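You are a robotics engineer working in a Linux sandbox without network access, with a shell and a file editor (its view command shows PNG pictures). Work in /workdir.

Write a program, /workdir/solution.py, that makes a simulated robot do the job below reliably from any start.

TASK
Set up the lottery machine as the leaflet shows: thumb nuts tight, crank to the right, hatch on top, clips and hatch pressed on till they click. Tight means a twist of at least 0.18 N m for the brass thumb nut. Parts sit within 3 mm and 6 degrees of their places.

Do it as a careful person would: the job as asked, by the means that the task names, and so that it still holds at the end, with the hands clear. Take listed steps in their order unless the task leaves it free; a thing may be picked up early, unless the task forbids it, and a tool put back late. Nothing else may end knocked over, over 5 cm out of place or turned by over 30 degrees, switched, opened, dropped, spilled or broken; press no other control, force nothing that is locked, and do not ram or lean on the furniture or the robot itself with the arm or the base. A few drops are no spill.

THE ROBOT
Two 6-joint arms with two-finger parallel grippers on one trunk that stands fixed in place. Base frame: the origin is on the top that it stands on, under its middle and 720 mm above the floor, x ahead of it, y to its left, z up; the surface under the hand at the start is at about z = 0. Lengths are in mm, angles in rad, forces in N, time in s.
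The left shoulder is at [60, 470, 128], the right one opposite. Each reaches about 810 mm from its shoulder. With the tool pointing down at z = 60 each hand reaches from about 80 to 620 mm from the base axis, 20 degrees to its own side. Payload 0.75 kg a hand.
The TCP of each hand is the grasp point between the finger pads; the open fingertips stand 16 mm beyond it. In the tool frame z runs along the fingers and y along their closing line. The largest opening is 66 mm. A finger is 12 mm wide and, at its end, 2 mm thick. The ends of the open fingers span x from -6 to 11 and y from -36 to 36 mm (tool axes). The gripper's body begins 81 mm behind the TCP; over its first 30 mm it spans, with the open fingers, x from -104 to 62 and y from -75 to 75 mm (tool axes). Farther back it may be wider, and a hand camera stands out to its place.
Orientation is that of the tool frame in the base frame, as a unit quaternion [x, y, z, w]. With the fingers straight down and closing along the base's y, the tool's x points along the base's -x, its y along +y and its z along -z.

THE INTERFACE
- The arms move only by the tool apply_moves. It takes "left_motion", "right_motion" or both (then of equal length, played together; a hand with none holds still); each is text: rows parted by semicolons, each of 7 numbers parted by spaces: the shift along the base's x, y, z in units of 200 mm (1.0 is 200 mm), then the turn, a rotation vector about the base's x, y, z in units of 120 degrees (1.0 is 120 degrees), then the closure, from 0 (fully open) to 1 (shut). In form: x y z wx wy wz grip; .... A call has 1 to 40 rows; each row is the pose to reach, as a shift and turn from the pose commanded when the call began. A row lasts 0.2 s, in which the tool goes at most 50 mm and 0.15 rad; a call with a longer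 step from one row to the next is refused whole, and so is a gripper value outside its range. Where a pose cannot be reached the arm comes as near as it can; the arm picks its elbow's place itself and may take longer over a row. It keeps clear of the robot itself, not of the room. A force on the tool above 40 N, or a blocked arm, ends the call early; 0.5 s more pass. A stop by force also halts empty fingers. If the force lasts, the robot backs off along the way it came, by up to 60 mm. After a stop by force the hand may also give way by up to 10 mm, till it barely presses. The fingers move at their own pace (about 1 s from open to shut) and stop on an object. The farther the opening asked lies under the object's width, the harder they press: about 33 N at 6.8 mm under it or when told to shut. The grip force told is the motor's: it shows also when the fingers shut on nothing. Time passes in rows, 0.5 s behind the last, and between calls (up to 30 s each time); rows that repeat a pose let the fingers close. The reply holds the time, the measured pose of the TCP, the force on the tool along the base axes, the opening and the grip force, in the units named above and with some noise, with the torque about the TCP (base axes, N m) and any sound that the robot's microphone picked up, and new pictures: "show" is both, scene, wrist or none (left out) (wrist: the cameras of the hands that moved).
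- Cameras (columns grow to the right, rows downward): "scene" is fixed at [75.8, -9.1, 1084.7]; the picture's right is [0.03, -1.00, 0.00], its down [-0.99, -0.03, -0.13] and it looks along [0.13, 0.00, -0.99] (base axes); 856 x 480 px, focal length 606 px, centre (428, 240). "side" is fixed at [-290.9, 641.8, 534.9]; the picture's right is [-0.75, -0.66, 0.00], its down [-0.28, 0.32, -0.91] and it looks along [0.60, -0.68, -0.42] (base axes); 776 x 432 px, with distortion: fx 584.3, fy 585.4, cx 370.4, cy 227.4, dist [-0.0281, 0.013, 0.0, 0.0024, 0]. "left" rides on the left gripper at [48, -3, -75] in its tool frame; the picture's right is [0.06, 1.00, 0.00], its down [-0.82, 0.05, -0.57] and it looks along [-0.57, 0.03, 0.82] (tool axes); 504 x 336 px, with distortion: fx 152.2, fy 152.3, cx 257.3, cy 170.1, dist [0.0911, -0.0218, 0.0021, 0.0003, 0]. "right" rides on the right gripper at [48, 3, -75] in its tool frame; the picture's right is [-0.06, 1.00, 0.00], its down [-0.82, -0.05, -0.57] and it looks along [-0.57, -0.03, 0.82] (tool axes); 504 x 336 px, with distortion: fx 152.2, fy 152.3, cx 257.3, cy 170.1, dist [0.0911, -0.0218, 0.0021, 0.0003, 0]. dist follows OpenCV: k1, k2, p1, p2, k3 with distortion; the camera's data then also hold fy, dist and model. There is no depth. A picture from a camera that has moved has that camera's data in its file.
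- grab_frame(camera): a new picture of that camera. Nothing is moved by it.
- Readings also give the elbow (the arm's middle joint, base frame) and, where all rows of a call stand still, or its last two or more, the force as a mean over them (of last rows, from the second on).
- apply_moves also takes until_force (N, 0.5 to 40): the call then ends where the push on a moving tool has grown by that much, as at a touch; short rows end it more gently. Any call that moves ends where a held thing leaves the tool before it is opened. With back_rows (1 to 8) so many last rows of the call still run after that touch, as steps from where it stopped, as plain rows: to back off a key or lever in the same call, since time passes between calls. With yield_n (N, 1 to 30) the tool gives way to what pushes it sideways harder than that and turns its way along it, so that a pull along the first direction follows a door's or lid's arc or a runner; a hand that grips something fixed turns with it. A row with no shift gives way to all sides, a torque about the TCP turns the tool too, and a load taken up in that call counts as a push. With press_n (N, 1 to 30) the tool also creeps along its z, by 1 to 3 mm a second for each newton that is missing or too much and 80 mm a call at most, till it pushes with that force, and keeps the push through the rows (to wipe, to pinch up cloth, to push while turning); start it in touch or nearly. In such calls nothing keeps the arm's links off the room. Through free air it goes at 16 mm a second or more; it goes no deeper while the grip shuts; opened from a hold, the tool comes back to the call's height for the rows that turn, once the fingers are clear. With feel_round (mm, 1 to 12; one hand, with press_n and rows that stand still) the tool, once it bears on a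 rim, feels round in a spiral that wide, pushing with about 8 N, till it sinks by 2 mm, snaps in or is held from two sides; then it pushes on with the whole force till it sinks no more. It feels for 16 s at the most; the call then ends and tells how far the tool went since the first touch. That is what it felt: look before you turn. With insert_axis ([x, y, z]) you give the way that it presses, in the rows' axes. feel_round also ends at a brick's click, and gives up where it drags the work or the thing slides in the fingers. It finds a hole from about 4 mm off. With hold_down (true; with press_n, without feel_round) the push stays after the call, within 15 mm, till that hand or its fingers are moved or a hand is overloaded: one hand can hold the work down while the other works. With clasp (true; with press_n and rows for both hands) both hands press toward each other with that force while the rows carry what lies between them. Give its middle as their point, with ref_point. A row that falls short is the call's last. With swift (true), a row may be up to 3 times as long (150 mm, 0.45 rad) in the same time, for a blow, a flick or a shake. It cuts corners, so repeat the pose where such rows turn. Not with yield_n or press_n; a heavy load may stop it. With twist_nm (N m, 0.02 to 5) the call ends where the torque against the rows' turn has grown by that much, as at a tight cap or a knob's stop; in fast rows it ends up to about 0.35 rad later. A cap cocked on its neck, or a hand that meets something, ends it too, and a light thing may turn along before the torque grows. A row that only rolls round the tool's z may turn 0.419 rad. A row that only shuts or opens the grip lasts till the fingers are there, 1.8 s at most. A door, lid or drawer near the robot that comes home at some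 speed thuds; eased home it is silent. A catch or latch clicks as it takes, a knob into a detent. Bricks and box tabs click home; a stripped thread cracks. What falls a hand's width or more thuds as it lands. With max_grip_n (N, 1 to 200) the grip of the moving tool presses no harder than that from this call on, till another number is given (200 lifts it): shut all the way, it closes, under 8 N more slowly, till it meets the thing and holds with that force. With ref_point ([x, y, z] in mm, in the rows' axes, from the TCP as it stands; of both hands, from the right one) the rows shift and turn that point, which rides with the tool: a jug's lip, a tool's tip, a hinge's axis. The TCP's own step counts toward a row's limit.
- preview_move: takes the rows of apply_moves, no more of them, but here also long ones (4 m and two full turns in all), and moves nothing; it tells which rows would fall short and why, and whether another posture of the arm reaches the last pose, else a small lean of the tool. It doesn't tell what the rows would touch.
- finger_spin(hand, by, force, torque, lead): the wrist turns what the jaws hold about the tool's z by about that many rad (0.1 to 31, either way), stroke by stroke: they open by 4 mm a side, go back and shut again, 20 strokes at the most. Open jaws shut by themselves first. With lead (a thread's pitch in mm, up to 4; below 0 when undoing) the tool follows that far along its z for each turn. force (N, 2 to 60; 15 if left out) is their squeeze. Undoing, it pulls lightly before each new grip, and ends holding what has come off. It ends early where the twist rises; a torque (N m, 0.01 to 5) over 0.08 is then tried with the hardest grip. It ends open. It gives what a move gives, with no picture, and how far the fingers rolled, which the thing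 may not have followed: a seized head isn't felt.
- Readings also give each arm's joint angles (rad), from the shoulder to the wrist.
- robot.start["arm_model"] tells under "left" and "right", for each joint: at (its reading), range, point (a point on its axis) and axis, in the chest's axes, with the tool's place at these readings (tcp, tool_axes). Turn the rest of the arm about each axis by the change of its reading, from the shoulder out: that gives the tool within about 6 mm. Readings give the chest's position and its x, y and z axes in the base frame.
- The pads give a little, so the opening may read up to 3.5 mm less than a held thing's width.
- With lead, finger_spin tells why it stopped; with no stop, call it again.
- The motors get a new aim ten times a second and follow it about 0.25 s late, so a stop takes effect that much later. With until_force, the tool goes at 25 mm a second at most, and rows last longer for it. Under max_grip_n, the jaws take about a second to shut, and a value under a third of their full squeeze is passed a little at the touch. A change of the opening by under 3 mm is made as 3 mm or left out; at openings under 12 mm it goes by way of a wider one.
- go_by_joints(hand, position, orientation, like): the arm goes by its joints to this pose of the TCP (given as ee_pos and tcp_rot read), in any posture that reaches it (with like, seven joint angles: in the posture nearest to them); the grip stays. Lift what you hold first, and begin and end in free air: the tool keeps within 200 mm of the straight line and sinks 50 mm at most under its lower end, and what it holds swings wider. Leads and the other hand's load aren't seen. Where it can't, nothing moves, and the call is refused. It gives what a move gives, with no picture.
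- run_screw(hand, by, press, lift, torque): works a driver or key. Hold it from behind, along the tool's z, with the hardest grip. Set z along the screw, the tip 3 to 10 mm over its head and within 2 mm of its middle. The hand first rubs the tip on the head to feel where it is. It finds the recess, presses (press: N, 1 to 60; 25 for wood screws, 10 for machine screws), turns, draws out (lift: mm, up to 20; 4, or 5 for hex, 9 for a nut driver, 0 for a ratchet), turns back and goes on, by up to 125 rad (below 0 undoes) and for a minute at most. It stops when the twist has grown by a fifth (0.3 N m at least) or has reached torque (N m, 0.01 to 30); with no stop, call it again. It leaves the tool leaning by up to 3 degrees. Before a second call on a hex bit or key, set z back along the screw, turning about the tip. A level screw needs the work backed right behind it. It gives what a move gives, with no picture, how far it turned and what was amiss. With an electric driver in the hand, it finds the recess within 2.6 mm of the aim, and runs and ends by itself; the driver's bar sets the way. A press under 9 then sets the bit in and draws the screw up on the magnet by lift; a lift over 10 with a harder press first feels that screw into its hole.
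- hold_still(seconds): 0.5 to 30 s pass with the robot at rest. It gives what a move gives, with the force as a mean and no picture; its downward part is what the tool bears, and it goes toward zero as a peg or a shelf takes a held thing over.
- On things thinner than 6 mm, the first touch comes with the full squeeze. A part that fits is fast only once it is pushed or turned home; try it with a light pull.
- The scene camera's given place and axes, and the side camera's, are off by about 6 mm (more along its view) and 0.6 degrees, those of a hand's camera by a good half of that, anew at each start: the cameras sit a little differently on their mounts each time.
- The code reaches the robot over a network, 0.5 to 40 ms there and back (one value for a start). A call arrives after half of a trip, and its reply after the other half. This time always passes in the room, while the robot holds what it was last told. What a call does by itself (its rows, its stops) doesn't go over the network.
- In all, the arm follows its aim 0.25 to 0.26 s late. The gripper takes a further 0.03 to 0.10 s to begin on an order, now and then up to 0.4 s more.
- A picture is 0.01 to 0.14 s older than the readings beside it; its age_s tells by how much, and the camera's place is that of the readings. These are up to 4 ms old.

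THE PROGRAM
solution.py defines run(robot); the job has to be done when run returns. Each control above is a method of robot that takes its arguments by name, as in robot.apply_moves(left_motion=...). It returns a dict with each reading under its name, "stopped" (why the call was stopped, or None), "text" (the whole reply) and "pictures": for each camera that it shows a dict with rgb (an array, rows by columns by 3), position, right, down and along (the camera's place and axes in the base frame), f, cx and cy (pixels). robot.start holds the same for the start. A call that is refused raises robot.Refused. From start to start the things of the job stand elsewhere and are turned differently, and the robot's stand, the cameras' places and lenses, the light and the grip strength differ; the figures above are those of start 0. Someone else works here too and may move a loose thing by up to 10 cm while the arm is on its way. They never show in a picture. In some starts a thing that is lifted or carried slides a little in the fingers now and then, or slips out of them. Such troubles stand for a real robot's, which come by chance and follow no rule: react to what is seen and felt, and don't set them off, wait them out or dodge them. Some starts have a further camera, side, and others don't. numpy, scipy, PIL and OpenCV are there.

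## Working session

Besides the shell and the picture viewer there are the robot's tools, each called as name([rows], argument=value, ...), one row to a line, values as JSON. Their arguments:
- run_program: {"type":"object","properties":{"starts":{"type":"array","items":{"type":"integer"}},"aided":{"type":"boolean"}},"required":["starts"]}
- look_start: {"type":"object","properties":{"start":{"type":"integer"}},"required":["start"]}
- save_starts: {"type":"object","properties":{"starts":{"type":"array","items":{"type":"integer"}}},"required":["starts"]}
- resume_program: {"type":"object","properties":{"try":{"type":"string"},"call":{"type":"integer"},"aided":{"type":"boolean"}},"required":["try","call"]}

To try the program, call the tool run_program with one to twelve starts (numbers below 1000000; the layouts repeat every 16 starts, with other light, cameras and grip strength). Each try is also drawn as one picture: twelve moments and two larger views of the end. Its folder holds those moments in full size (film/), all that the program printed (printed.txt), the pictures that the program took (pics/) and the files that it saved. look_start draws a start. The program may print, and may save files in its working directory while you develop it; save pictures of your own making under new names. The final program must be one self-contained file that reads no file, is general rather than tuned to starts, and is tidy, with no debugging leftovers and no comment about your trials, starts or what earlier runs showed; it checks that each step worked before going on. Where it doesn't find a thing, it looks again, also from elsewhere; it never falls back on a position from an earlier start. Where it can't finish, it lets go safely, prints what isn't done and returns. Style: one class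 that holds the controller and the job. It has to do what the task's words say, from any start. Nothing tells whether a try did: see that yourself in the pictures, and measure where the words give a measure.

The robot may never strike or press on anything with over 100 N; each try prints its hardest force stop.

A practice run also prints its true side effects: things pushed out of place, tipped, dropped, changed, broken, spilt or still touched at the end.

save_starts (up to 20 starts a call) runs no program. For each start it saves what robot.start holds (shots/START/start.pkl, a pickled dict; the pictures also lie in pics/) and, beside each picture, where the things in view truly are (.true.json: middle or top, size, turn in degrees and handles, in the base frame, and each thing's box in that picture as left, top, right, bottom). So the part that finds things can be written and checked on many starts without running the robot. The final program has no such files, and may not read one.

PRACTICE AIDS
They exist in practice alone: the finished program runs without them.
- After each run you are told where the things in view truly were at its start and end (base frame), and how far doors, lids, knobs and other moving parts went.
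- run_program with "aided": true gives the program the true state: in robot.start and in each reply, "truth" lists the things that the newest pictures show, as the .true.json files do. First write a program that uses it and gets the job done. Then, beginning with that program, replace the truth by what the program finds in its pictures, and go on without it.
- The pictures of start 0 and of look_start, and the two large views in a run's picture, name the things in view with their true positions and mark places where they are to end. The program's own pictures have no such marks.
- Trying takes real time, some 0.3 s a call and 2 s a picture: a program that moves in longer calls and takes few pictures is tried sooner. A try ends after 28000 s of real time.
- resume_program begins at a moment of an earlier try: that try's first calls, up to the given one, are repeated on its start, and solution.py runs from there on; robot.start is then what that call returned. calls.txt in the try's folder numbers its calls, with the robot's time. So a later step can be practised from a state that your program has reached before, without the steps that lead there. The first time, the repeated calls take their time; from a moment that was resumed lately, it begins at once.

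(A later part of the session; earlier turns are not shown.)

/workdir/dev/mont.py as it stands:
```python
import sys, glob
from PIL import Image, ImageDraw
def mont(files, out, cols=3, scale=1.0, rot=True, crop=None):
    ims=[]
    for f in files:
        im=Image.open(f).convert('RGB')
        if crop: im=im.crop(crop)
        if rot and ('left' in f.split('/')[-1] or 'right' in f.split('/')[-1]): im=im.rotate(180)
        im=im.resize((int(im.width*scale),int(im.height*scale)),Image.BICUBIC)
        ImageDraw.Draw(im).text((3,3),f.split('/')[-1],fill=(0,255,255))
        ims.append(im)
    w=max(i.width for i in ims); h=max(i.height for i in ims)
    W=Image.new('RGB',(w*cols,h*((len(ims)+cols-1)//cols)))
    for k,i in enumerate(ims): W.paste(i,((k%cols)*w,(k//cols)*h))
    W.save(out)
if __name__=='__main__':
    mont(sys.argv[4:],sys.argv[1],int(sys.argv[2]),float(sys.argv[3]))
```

```bash
cd /workdir; python3 - <<'EOF'
import pickle,glob
from PIL import Image
import os
os.makedirs('tmp/v4',exist_ok=True)
for i,f in enumerate(sorted(glob.glob('runs/004_start7/snap_*.pkl'))):
    d=pickle.load(open(f,'rb')); c=d['cam']; r=d['reading']
    Image.fromarray(d['pictures'][c]['rgb']).save(f'tmp/v4/{i:02d}_{d["tag"]}_{c}.png')
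    if c!='scene': print(i,c,d['tag'],r[c+'_ee_pos'],r[c+'_joint angles'],[v for k,v in r.items() if 'reach' in k or 'short' in k])
EOF
python3 dev/mont.py tmp/m.png 3 1.2 tmp/v4/*drum*
```

```text
1 left drum [363.0, 401.3, 192.3] [0.23, -0.152, 0.0, 1.862, -0.01, 1.431, 1.016] []
2 left drum [362.5, 399.6, 190.3] [0.232, -0.152, 0.0, 1.869, -0.005, 1.422, 0.239] []
3 left drum [361.6, 397.4, 190.0] [0.232, -0.152, 0.0, 1.869, 0.007, 1.424, -0.546] []
4 left drum [360.1, 396.7, 189.5] [0.229, -0.15, 0.0, 1.869, 0.016, 1.431, -1.342] []
5 left drum [358.1, 398.3, 188.2] [0.227, -0.147, 0.0, 1.869, 0.014, 1.443, -2.121] []
6 left drum [426.0, 464.8, 187.8] [-0.185, 0.407, 0.0, 1.309, 0.417, 2.032, -2.463] []
7 left drum [362.8, 494.6, 187.1] [-0.469, -0.003, 0.0, 1.881, 0.618, 1.644, -2.121] []
8 left drum [293.8, 466.2, 191.6] [-0.559, -0.616, 0.0, 2.402, 0.728, 1.265, -1.545] []
9 left drum [263.9, 401.2, 186.3] [0.754, -0.888, 0.0, 2.539, -0.55, 1.025, 0.93] []
10 left drum [292.4, 335.3, 189.5] [1.018, -0.248, 0.0, 2.135, -0.693, 1.492, 1.936] []
11 left hatch [239.2, 358.6, 164.3] [0.543, -0.475, 0.0, 2.239, 0.016, 1.374, -1.03] []
12 left hatch [234.8, 357.5, 162.0] [0.565, -0.483, 0.0, 2.255, 0.005, 1.367, -0.223] []
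13 left hatch [241.2, 351.3, 124.5] [0.59, -0.415, 0.0, 2.334, -0.012, 1.218, 0.592] []
14 left hatch [230.8, 350.9, 65.2] [1.243, -0.511, 0.0, 2.822, -0.974, 0.845, 1.93] []
15 left hatch [219.3, 366.0, 68.0] [0.178, -0.873, 0.0, 2.948, 0.723, 0.595, -1.124] []
16 left clip [234.6, 270.6, 73.8] [0.838, -0.157, 0.0, 2.292, 0.021, 1.009, -1.52] []
17 left clip [239.6, 268.9, 68.0] [0.833, -0.127, 0.0, 2.283, 0.016, 0.993, -0.761] []
18 left clip [235.2, 287.7, 153.1] [0.805, -0.309, 0.0, 2.147, 0.0, 1.314, 0.007] []
19 left clip [246.5, 280.6, 120.9] [0.803, -0.239, 0.0, 2.196, -0.016, 1.182, 0.808] []
20 left clip [224.0, 281.3, 70.7] [1.391, -0.264, 0.0, 2.613, -0.941, 0.911, 2.042] []
21 left clip [217.2, 307.1, 80.5] [0.824, -0.742, 0.0, 2.862, -0.079, 0.316, 0.103] []
22 left nut [239.8, 215.4, 90.3] [0.946, -0.044, 0.0, 2.1, 0.017, 1.086, -1.407] []
23 left nut [245.8, 203.6, 55.7] [0.955, 0.056, 0.0, 2.114, 0.012, 0.97, -0.625] []
24 left nut [246.0, 218.1, 80.5] [0.934, -0.01, 0.0, 2.1, 0.0, 1.072, 0.136] []
25 left nut [250.5, 221.8, 83.1] [0.925, -0.016, 0.0, 2.096, -0.014, 1.08, 0.918] []
26 left nut [208.0, 220.8, 79.8] [1.499, -0.103, 0.0, 2.407, -0.88, 1.002, 2.063] []
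27 left nut [236.0, 226.4, 57.1] [1.061, -0.281, 0.0, 2.69, -1.285, 0.183, 1.492] []
28 left upright [383.4, 247.1, 185.1] [0.595, 0.134, 0.0, 1.545, 0.016, 1.485, -1.747] []
29 left upright [382.0, 247.7, 182.3] [0.597, 0.126, 0.0, 1.567, 0.014, 1.466, -0.979] []
30 left upright [375.8, 245.4, 182.6] [0.616, 0.106, 0.0, 1.59, 0.003, 1.45, -0.171] []
31 left upright [370.6, 240.7, 182.7] [0.641, 0.106, 0.0, 1.59, -0.009, 1.459, 0.639] []
32 left upright [372.9, 234.9, 184.8] [0.653, 0.126, 0.0, 1.557, -0.016, 1.477, 1.44] []
33 left upright [335.2, 194.6, 128.7] [1.108, 0.271, 0.0, 1.717, -0.67, 1.459, 2.073] []
34 left upright [285.3, 239.4, 148.3] [1.183, -0.25, 0.0, 2.279, -0.808, 0.993, 1.606] []
35 right sign [390.1, -308.8, 178.7] [0.464, 0.049, 0.0, 1.677, -0.019, 1.433, 1.25] []
36 right sign [393.8, -303.7, 178.9] [0.468, 0.059, 0.0, 1.663, -0.012, 1.424, 0.478] []
37 right sign [390.7, -297.2, 179.1] [0.48, 0.061, 0.0, 1.66, 0.003, 1.428, -0.298] []
38 right sign [386.6, -279.3, 134.2] [0.52, 0.105, 0.0, 1.758, 0.017, 1.278, -1.049] []
39 right sign [385.1, -296.8, 140.8] [0.133, 0.012, 0.0, 2.023, 0.78, 1.157, -1.784] []
40 right sign [358.6, -328.8, 173.2] [0.234, -0.429, 0.0, 2.344, 0.574, 0.675, -0.901] []
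41 right sign [345.4, -304.8, 168.2] [0.82, -0.363, 0.0, 2.304, -0.712, 0.824, 1.216] []
42 right sign [357.4, -276.4, 169.2] [0.948, 0.049, 0.0, 1.88, -0.71, 1.422, 1.906] []
43 right socket [384.5, -289.7, 98.3] [0.497, 0.124, 0.0, 1.859, 0.019, 1.159, -1.08] []
44 right socket [384.7, -337.8, 87.3] [0.005, 0.096, 0.0, 2.129, 0.826, 1.094, -2.032] []
45 right socket [342.0, -345.8, 103.4] [0.169, -0.361, 0.0, 2.55, 0.864, 0.517, -1.285] []
46 right socket [345.4, -305.1, 84.4] [0.819, -0.188, 0.0, 2.478, -1.035, 0.593, 1.628] []
47 right upright [371.8, -172.1, 195.2] [0.775, 0.265, 0.0, 1.33, -0.024, 1.571, 1.545] []
48 right upright [371.4, -175.1, 189.9] [0.764, 0.251, 0.0, 1.367, -0.014, 1.539, 0.761] []
49 right upright [374.2, -181.5, 190.3] [0.744, 0.237, 0.0, 1.384, 0.0, 1.527, -0.044] []
50 right upright [377.8, -187.0, 195.1] [0.723, 0.237, 0.0, 1.37, 0.012, 1.548, -0.852] []
51 right upright [384.0, -184.6, 196.1] [0.714, 0.265, 0.0, 1.326, 0.019, 1.569, -1.648] []
52 right upright [447.0, -246.1, 157.9] [0.269, 0.534, 0.0, 1.196, 0.616, 1.787, -2.063] []
53 right upright [379.4, -273.8, 162.7] [0.204, -0.028, 0.0, 1.991, 0.771, 1.154, -1.689] []
54 right upright [336.8, -224.9, 139.9] [0.695, -0.276, 0.0, 2.335, 0.152, 0.384, -0.208] []
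55 right upright [285.9, -182.7, 158.6] [1.251, -0.094, 0.0, 2.082, -0.787, 1.065, 1.609] []
56 right upright [332.9, -134.9, 136.0] [1.173, 0.431, 0.0, 1.442, -0.654, 1.592, 2.028] []
57 right dish [274.9, -180.8, 122.3] [0.942, 0.07, 0.0, 1.845, -0.019, 1.239, 1.726] []
58 right dish [282.7, -179.7, 93.0] [0.925, 0.115, 0.0, 1.892, -0.017, 1.134, 0.932] []
59 right dish [277.0, -184.3, 113.0] [0.925, 0.077, 0.0, 1.869, -0.007, 1.21, 0.154] []
60 right dish [274.4, -182.6, 114.5] [0.925, 0.075, 0.0, 1.866, 0.009, 1.218, -0.642] []
61 right dish [274.6, -242.3, 97.0] [0.426, -0.188, 0.0, 2.423, 0.929, 0.836, -1.768] []
62 right dish [264.2, -205.9, 75.5] [0.915, -0.241, 0.0, 2.569, -0.024, 0.11, 0.028] ["row 7 (row 7: the arm can't take that pose from this posture; short by 9.0 mm and 0.122 rad)"]
63 right dish [264.5, -205.4, 75.6] [0.93, -0.241, 0.0, 2.569, -0.257, 0.108, 0.291] ["row 1 (row 1: the arm can't take that pose from this posture; short by 3.0 mm and 0.105 rad)"]
64 right dish [255.0, -163.8, 66.2] [1.318, 0.372, 0.0, 1.798, -0.606, 1.421, 2.313] []
65 right clip [135.5, -209.0, 58.2] [1.299, -0.098, 0.0, 2.29, -0.016, 0.96, 1.299] []
66 right clip [133.3, -203.8, 59.2] [1.306, -0.087, 0.0, 2.274, -0.007, 0.965, 0.532] []
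67 right clip [122.6, -199.2, 59.5] [1.34, -0.084, 0.0, 2.269, 0.003, 0.963, -0.229] []
68 right clip [113.7, -200.7, 57.6] [1.367, -0.086, 0.0, 2.278, 0.012, 0.963, -0.991] []
69 right clip [154.6, -242.1, 64.0] [0.534, -0.019, 0.0, 2.499, 0.927, 1.178, -2.44] []
70 right clip [123.3, -256.8, 63.0] [0.752, -0.586, 0.0, 2.983, 1.485, 0.6, -2.075] []
71 right clip [120.7, -245.9, 60.3] [1.251, -0.621, 0.0, 3.012, 2.677, 0.141, -2.745] ["row 3 (row 3: the arm can't take that pose from this posture; short by 5.0 mm and 0.105 rad)"]
72 right clip [121.2, -246.4, 58.8] [1.281, -0.616, 0.0, 3.012, 2.927, 0.131, -2.96] ['row 1 (row 1: joint 6 at its end (1 is at the shoulder); short by 3.0 mm and 0.105 rad)']
73 right plinth [124.7, -242.4, 55.7] [1.281, -0.569, 0.0, 2.986, 3.019, 0.122, -3.021] ['row 1 (row 1: joint 4, 6 at its end (1 is at the shoulder); short by 18.0 mm and 0.087 rad)']
74 right plinth [137.3, -219.5, 118.2] [1.292, -0.693, 0.0, 2.74, 3.054, -0.309, -3.054] []
75 right plinth [137.7, -219.6, 118.1] [1.292, -0.691, 0.0, 2.74, 3.049, -0.309, -3.047] ['row 1 (row 1: joint 4, 6 at its end (1 is at the shoulder); short by 4.0 mm and 0.105 rad)']
76 right plinth [137.6, -218.1, 117.3] [1.292, -0.681, 0.0, 2.735, 3.061, -0.307, -3.063] ['row 1 (row 1: joint 4, 6 at its end (1 is at the shoulder); short by 25.0 mm and 0.122 rad)']
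77 right plinth [138.5, -216.9, 116.1] [1.292, -0.67, 0.0, 2.735, 3.047, -0.297, -3.047] ['row 1 (row 1: joint 4, 6 at its end (1 is at the shoulder); short by 32.0 mm and 0.122 rad)']
78 right plinth [138.5, -212.1, 115.5] [1.293, -0.644, 0.0, 2.719, 3.061, -0.298, -3.06] ['row 1 (row 1: joint 4, 6 at its end (1 is at the shoulder); short by 34.0 mm and 0.052 rad)']
79 right plinth [248.5, 22.8, 81.7] [1.3, 0.384, 0.0, 1.634, 2.744, -0.696, -2.389] []
80 right studR [306.9, -44.0, 78.0] [1.077, 0.517, 0.0, 1.333, 3.063, -1.274, -2.103] ['row 8 (row 8: joint 4 at its end (1 is at the shoulder); short by 6.0 mm and 0.087 rad)']
81 right studR [307.6, -42.3, 79.3] [1.077, 0.524, 0.0, 1.318, 3.063, -1.286, -2.396] ['row 3 (row 3: joint 4 at its end (1 is at the shoulder); short by 1.0 mm and 0.07 rad)']
82 right studR [308.2, -41.4, 79.4] [1.077, 0.524, 0.0, 1.316, 3.063, -1.281, -2.875] ['row 5 (row 5: joint 4 at its end (1 is at the shoulder); short by 1.0 mm and 0.14 rad)']
83 right studR [272.4, -79.1, 83.2] [1.208, 0.091, 0.0, 2.194, 1.951, -0.325, -1.674] []
84 right front [227.5, -3.3, 76.2] [1.258, 0.531, 0.0, 1.316, 3.06, -1.279, -1.923] ['row 9 (row 9: joint 4 at its end (1 is at the shoulder); short by 5.0 mm and 0.07 rad)']
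85 right front [228.7, 1.4, 75.9] [1.258, 0.55, 0.0, 1.285, 3.061, -1.293, -2.204] ['row 3 (row 3: joint 4 at its end (1 is at the shoulder); short by 1.0 mm and 0.07 rad)']
86 right front [225.9, 4.7, 74.9] [1.265, 0.557, 0.0, 1.272, 3.063, -1.295, -2.684] ['row 5 (row 5: joint 4 at its end (1 is at the shoulder); short by 2.0 mm and 0.14 rad)']
87 right front [218.4, -7.0, 70.0] [1.267, 0.363, 0.0, 1.639, 3.06, -0.864, -2.901] ['row 4 (row 4: joint 4 at its end (1 is at the shoulder); short by 6.0 mm and 0.122 rad)']
88 right socket2 [219.2, 10.0, 96.7] [1.276, 0.321, 0.0, 1.635, 3.053, -0.796, -2.955] []
```

View /workdir/tmp/m.png

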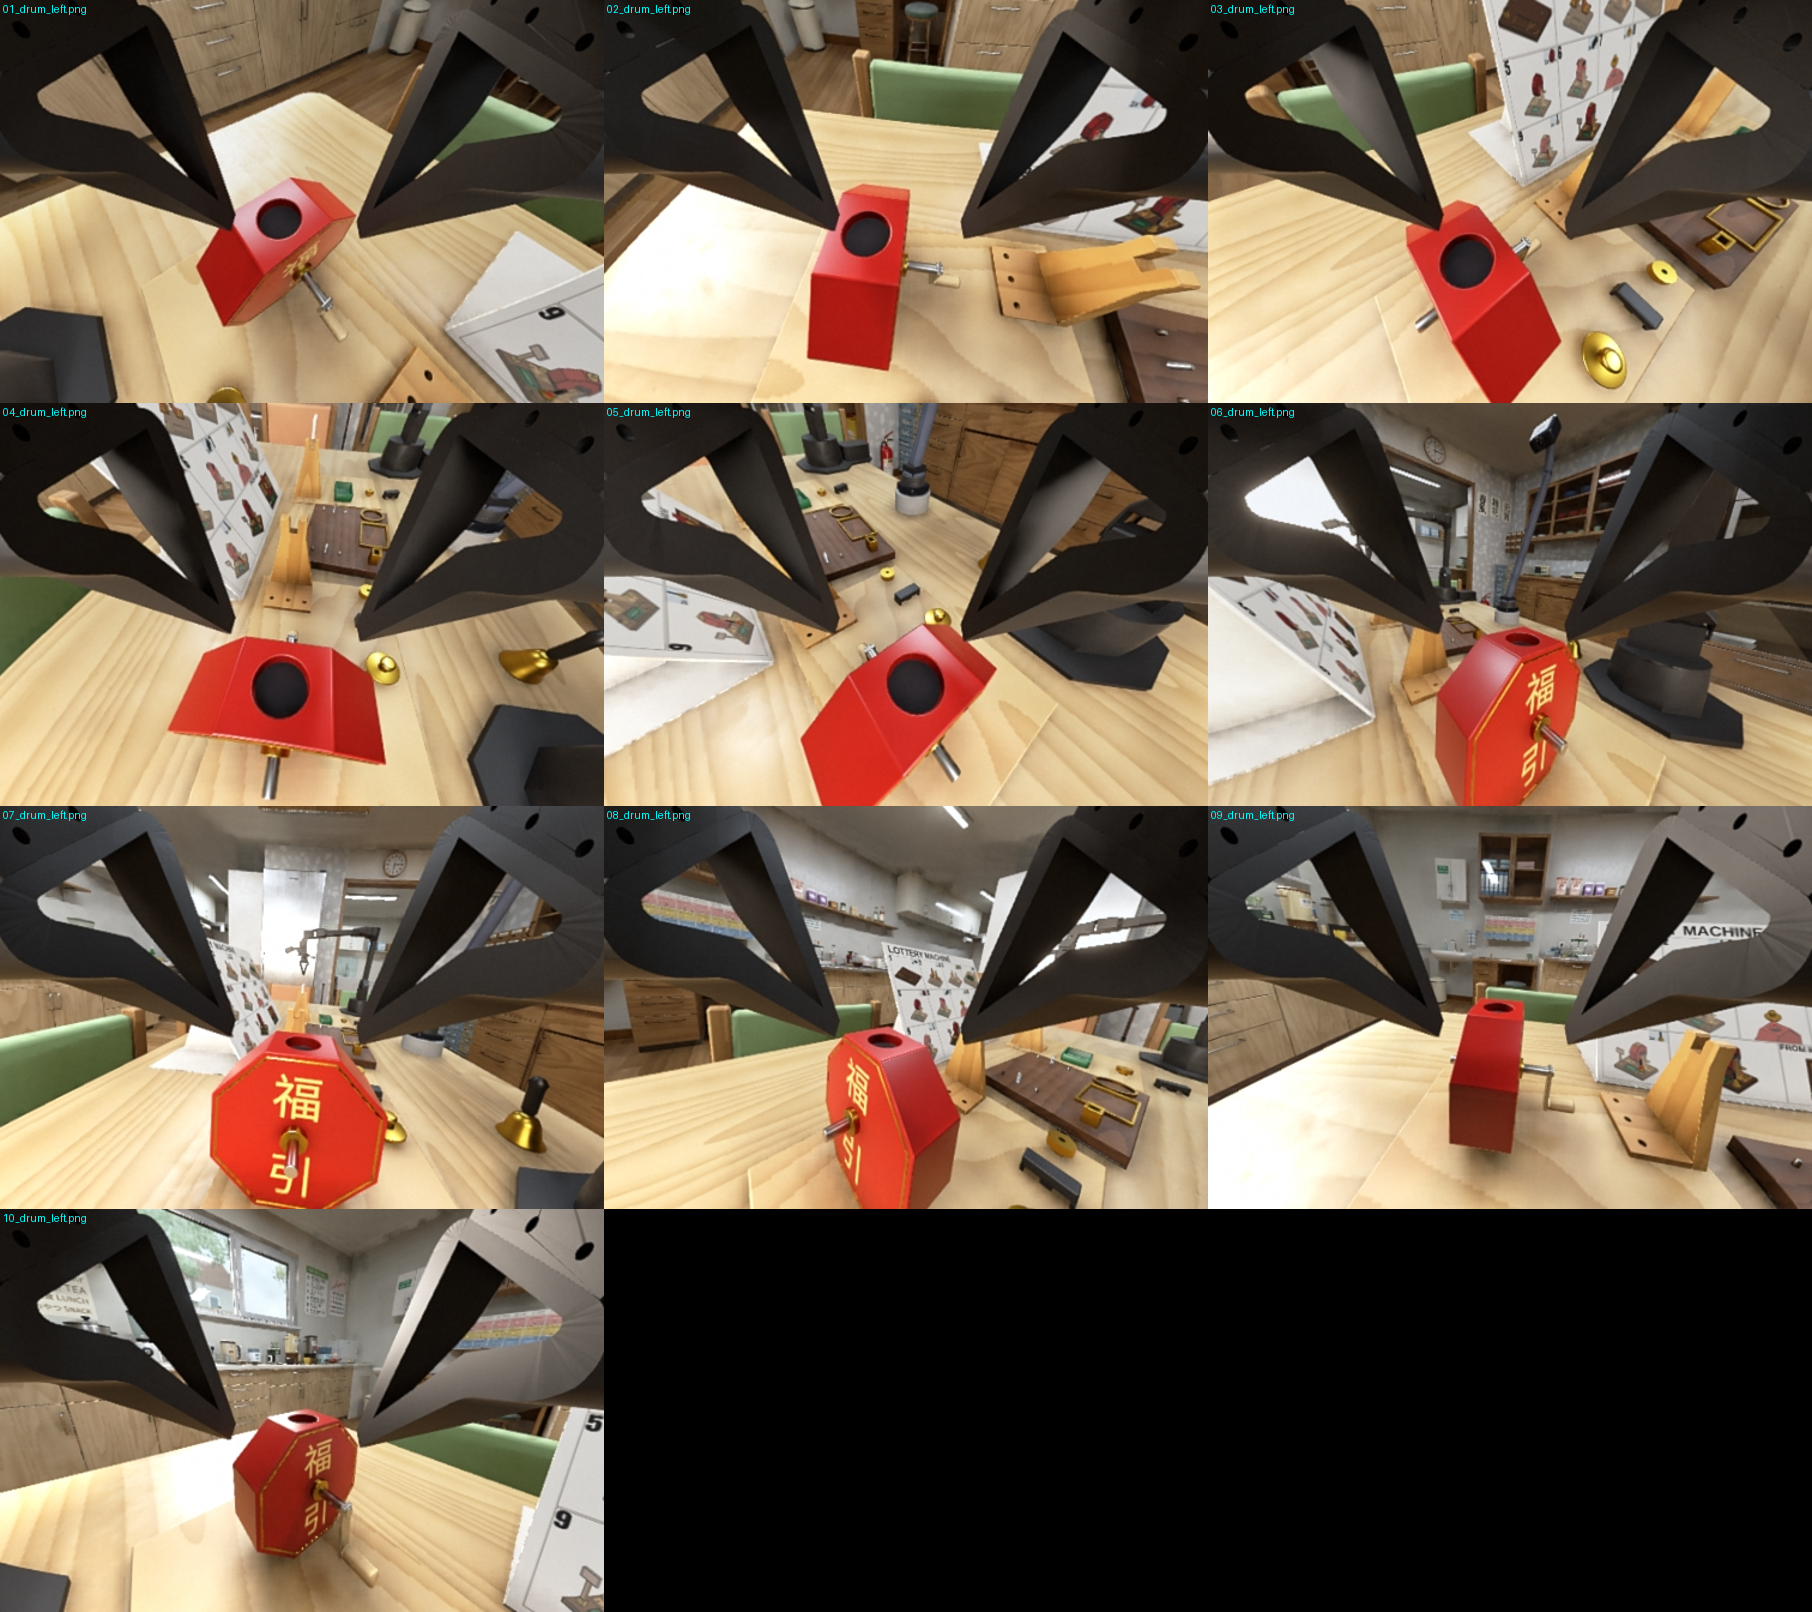

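```bash
cd /workdir; cat runs/003_start11/pics/005_right.json; echo; cat runs/004_start7/pics/0[01]*left.json | head -c 900; echo; python3 dev/mont.py tmp/m.png 4 0.9 shots/{0,1,2,3,4,5,7,11}/pics/000_{left,right}.png
```

```text
{"position": [414.8, -196.7, 252.9], "right": [0.0342, 0.9983, 0.0471], "down": [0.3397, -0.056, 0.9388], "along": [0.9399, -0.0161, -0.3411], "f": 152.2, "cx": 257.3, "cy": 170.1, "fy": 152.3, "dist": [0.0911, -0.0218, 0.0021, 0.0003, 0], "model": "radial", "age_s": 0.02}
{"position": [291.5, 481.2, 361.4], "right": [-0.0612, 0.9981, -0.0015], "down": [0.827, 0.0515, 0.5598], "along": [0.5589, 0.033, -0.8285], "f": 152.2, "cx": 257.3, "cy": 170.1, "fy": 152.3, "dist": [0.0911, -0.0218, 0.0021, 0.0003, 0], "model": "radial", "age_s": 0.029}{"position": [330.2, 365.3, 267.0], "right": [-0.7482, 0.6635, 0.0041], "down": [0.5403, 0.6057, 0.5842], "along": [0.3851, 0.4393, -0.8116], "f": 152.2, "cx": 257.3, "cy": 170.1, "fy": 152.3, "dist": [0.0911, -0.0218, 0.0021, 0.0003, 0], "model": "radial", "age_s": 0.026}{"position": [313.9, 396.8, 265.7], "right": [-0.0682, 0.9977, 0.0035], "down": [0.8136, 0.0535, 0.579], "along": [0.5774, 0.0423, -0.8153], "f": 152.2, "cx": 257.3, "cy": 170.1, "fy": 152.3, "dist": [0.0911, -0.0218, 0.0021, 0.0003, 0], "model": "radial", "age_s": 0.039}{"position": [324.8, 429.9, 265.4], "right": [0.6551, 0.7554, -0.006], "down": [0.6
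```

View /workdir/tmp/m.png

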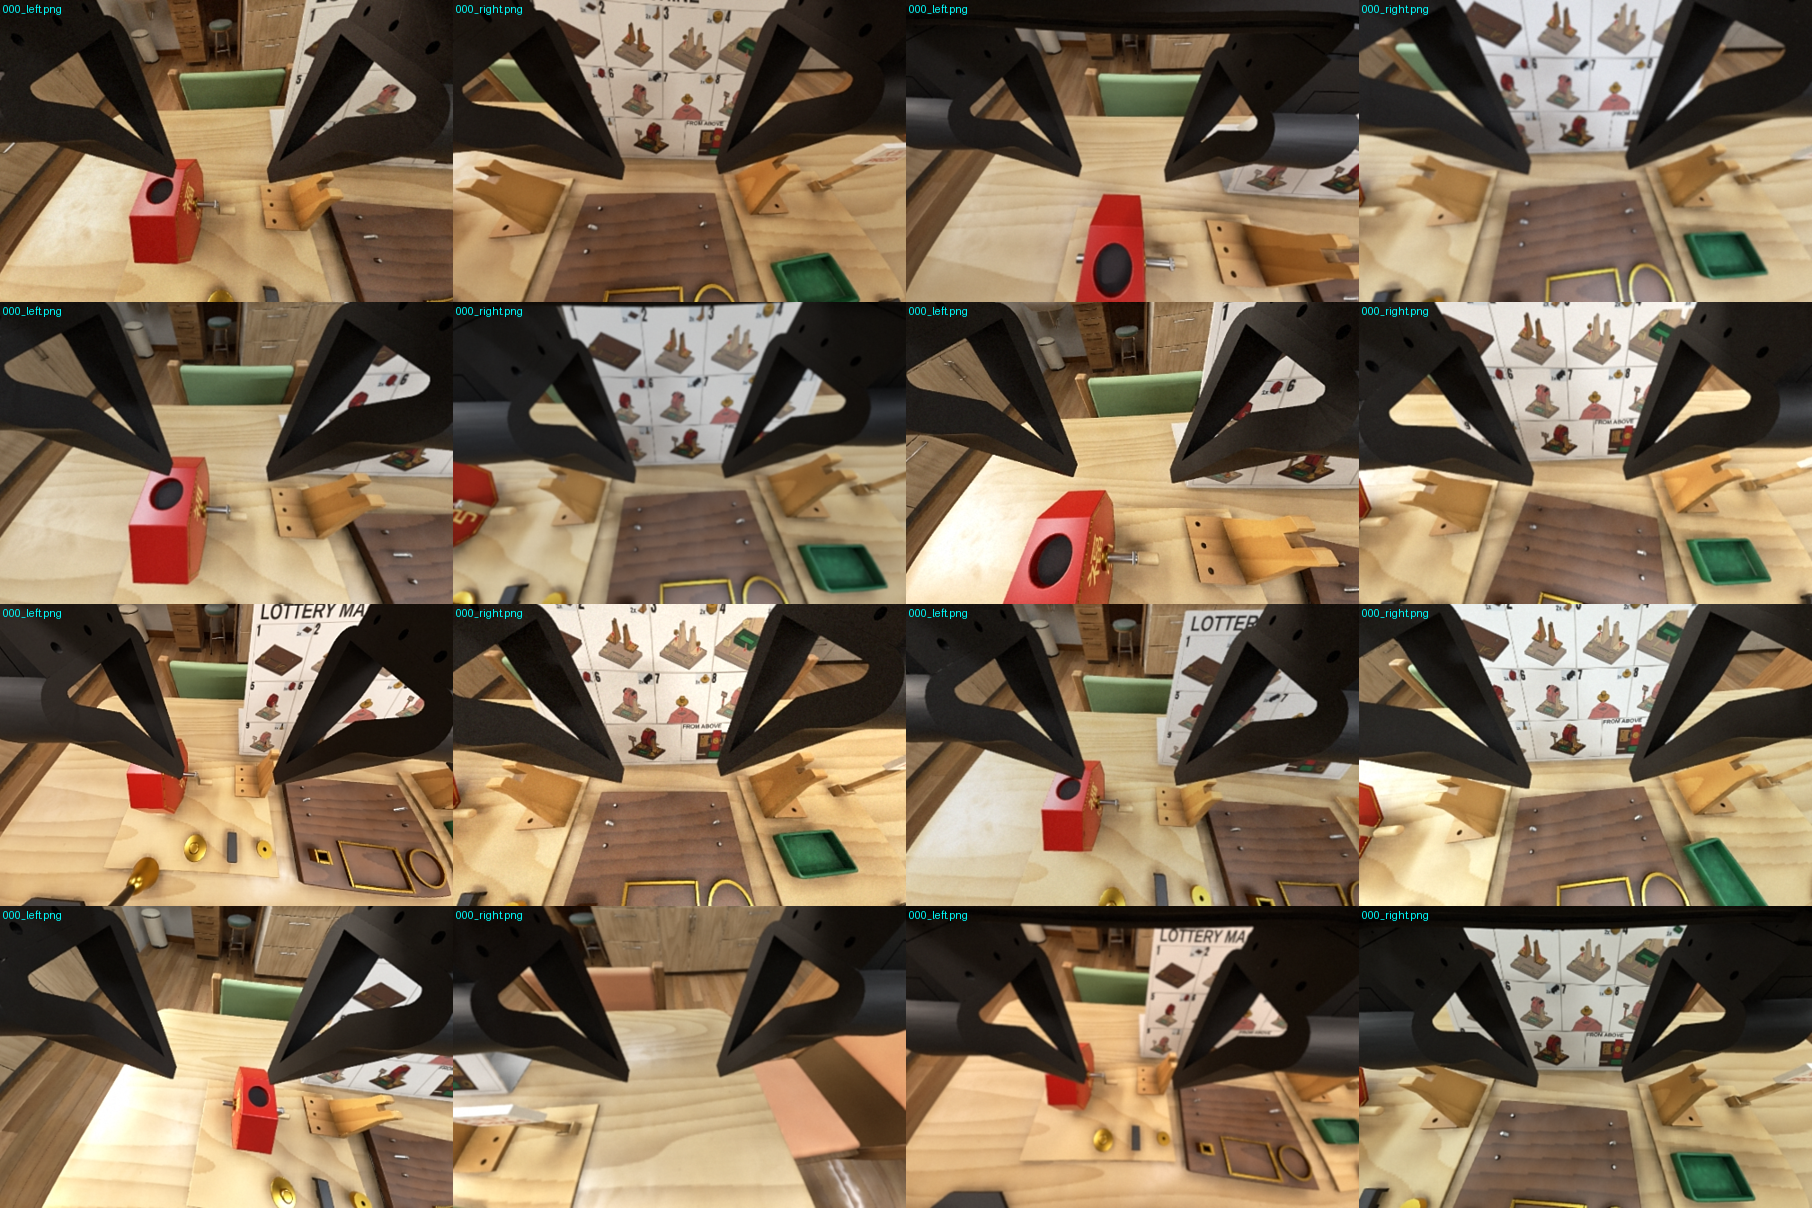

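```bash
cd /workdir; cat > dev/crop.py <<'EOF'
import sys
sys.path.insert(0,'/workdir/dev')
from mont import mont
out,cols,scale=sys.argv[1],int(sys.argv[2]),float(sys.argv[3])
box=tuple(int(v) for v in sys.argv[4].split(','))
mont(sys.argv[5:],out,cols,scale,crop=box)
EOF
python3 dev/crop.py tmp/m.png 4 3 182,55,332,175 tmp/v4/{11,13,14,15,16,17,20,21,23,24,26,27}_* ; python3 dev/crop.py tmp/m2.png 4 3 182,55,332,175 tmp/v4/{65,66,67,68,69,70,71,72}_*
```

```text
(no output)
```

View /workdir/tmp/m.png

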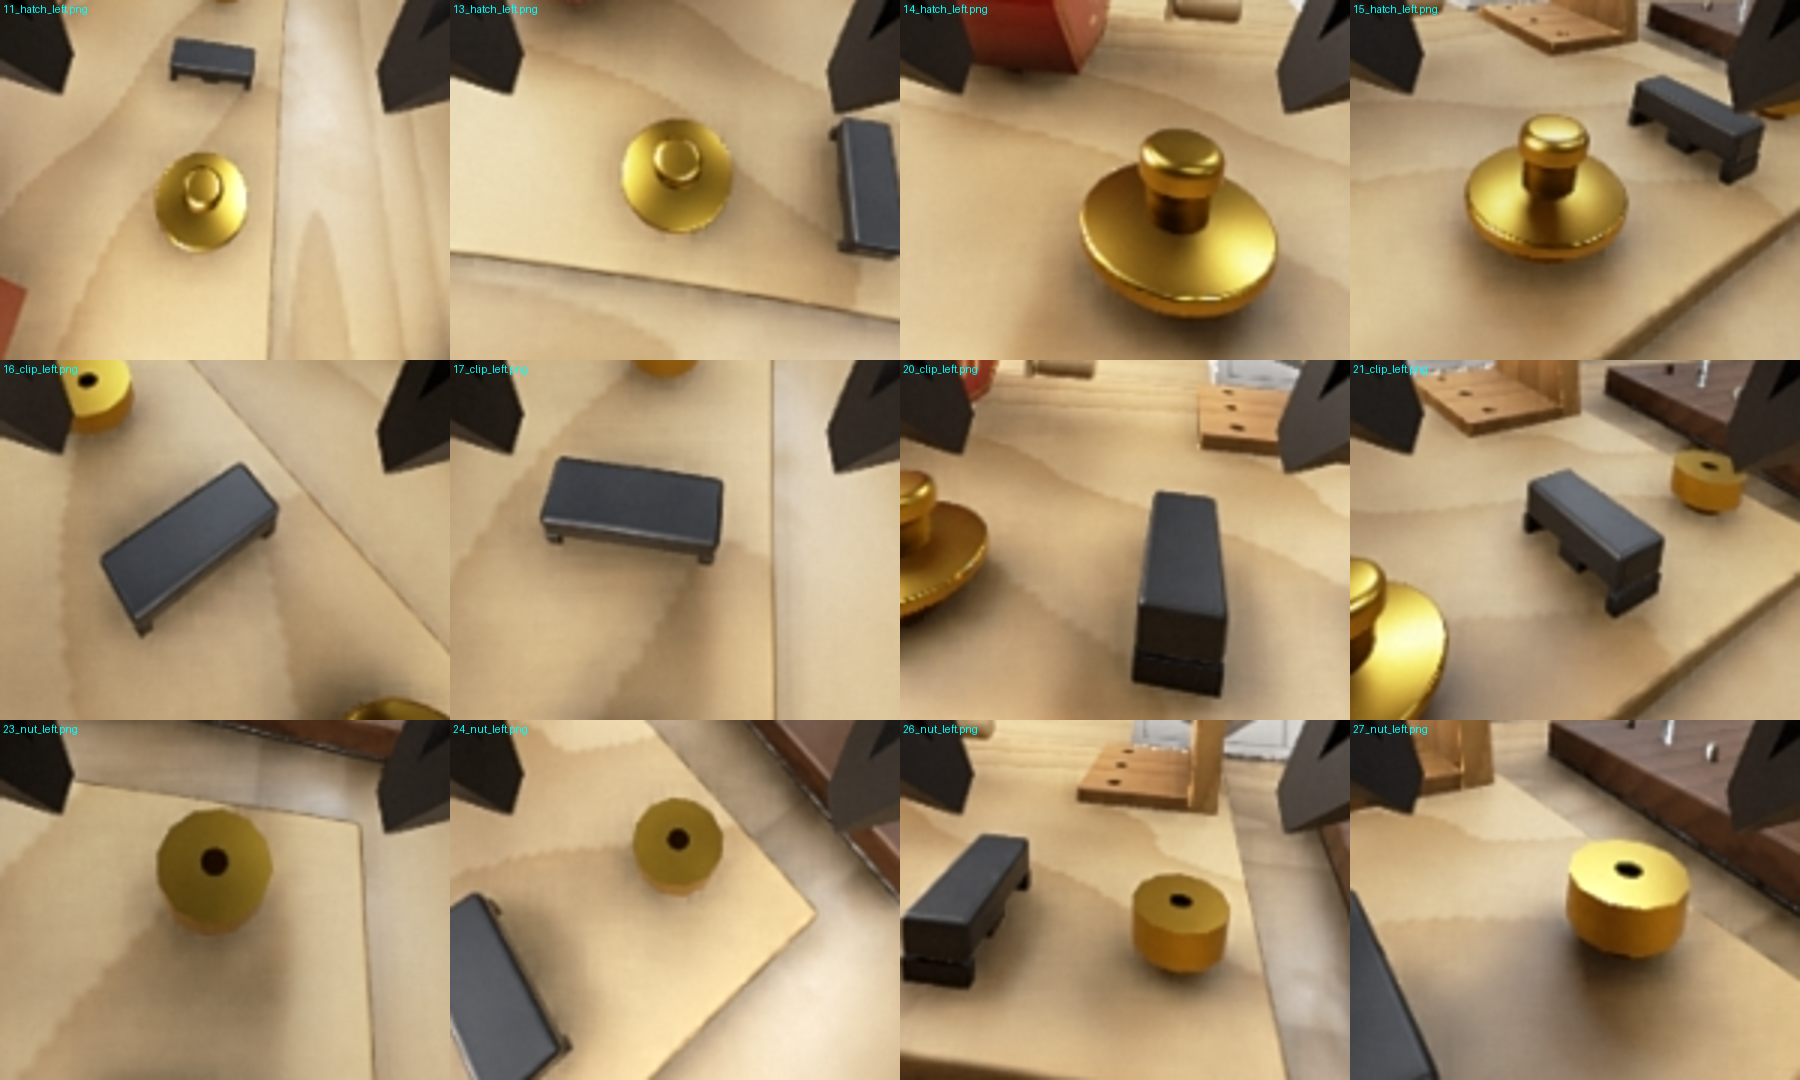

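View /workdir/tmp/m2.png

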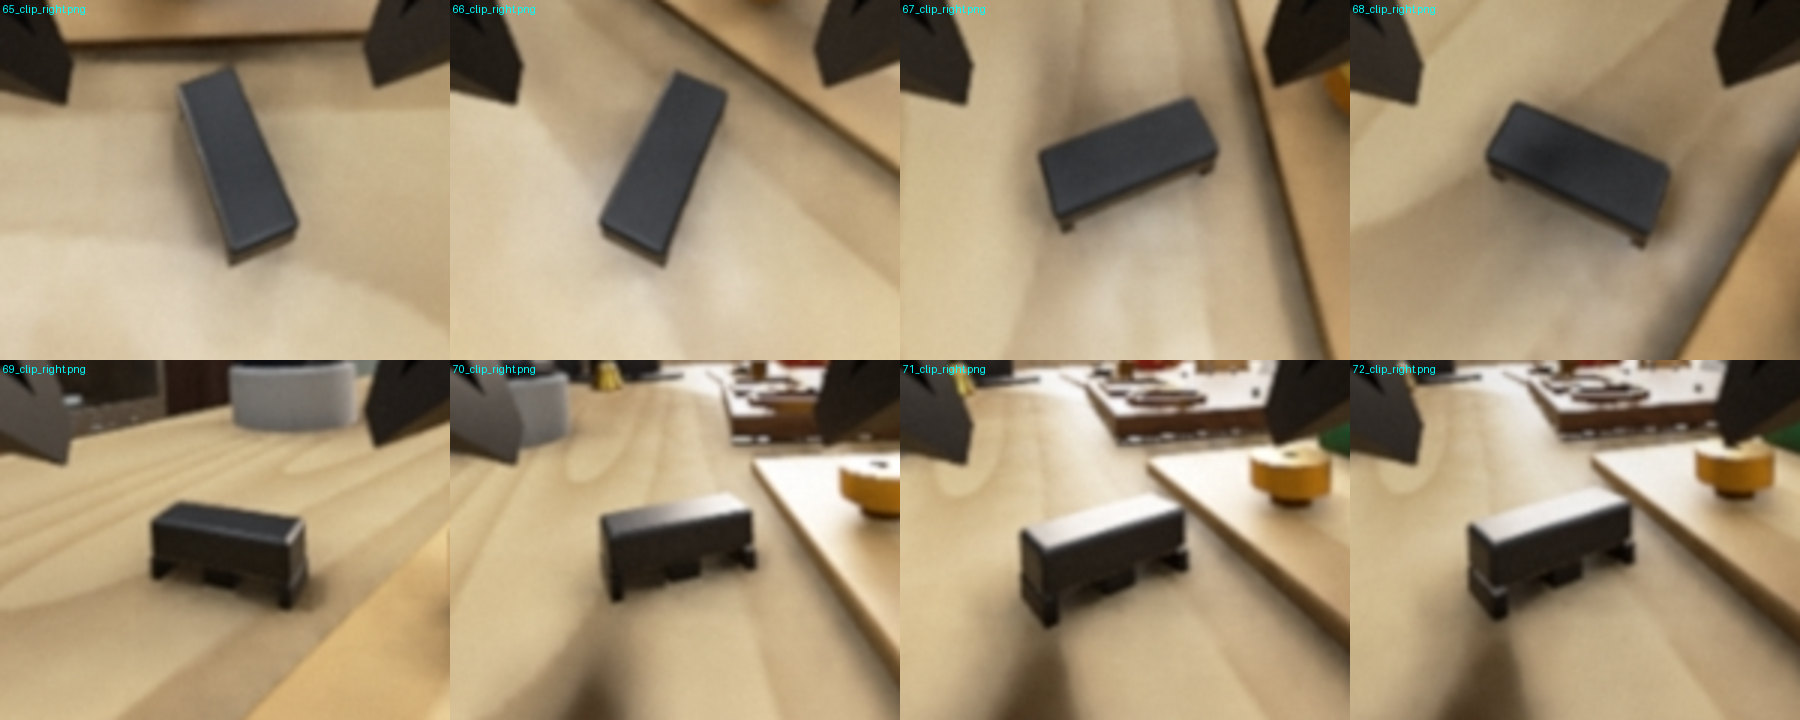

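```bash
cd /workdir; python3 dev/crop.py tmp/m.png 4 1.8 127,0,377,220 tmp/v4/{28,29,30,31,32,33,34,47,48,49,50,52,53,54,55,56}_* ; python3 dev/crop.py tmp/m2.png 4 1.8 127,0,377,220 tmp/v4/{35,36,38,39,41,42,43,44,45,46,58,61}_*
```

```text
(no output)
```

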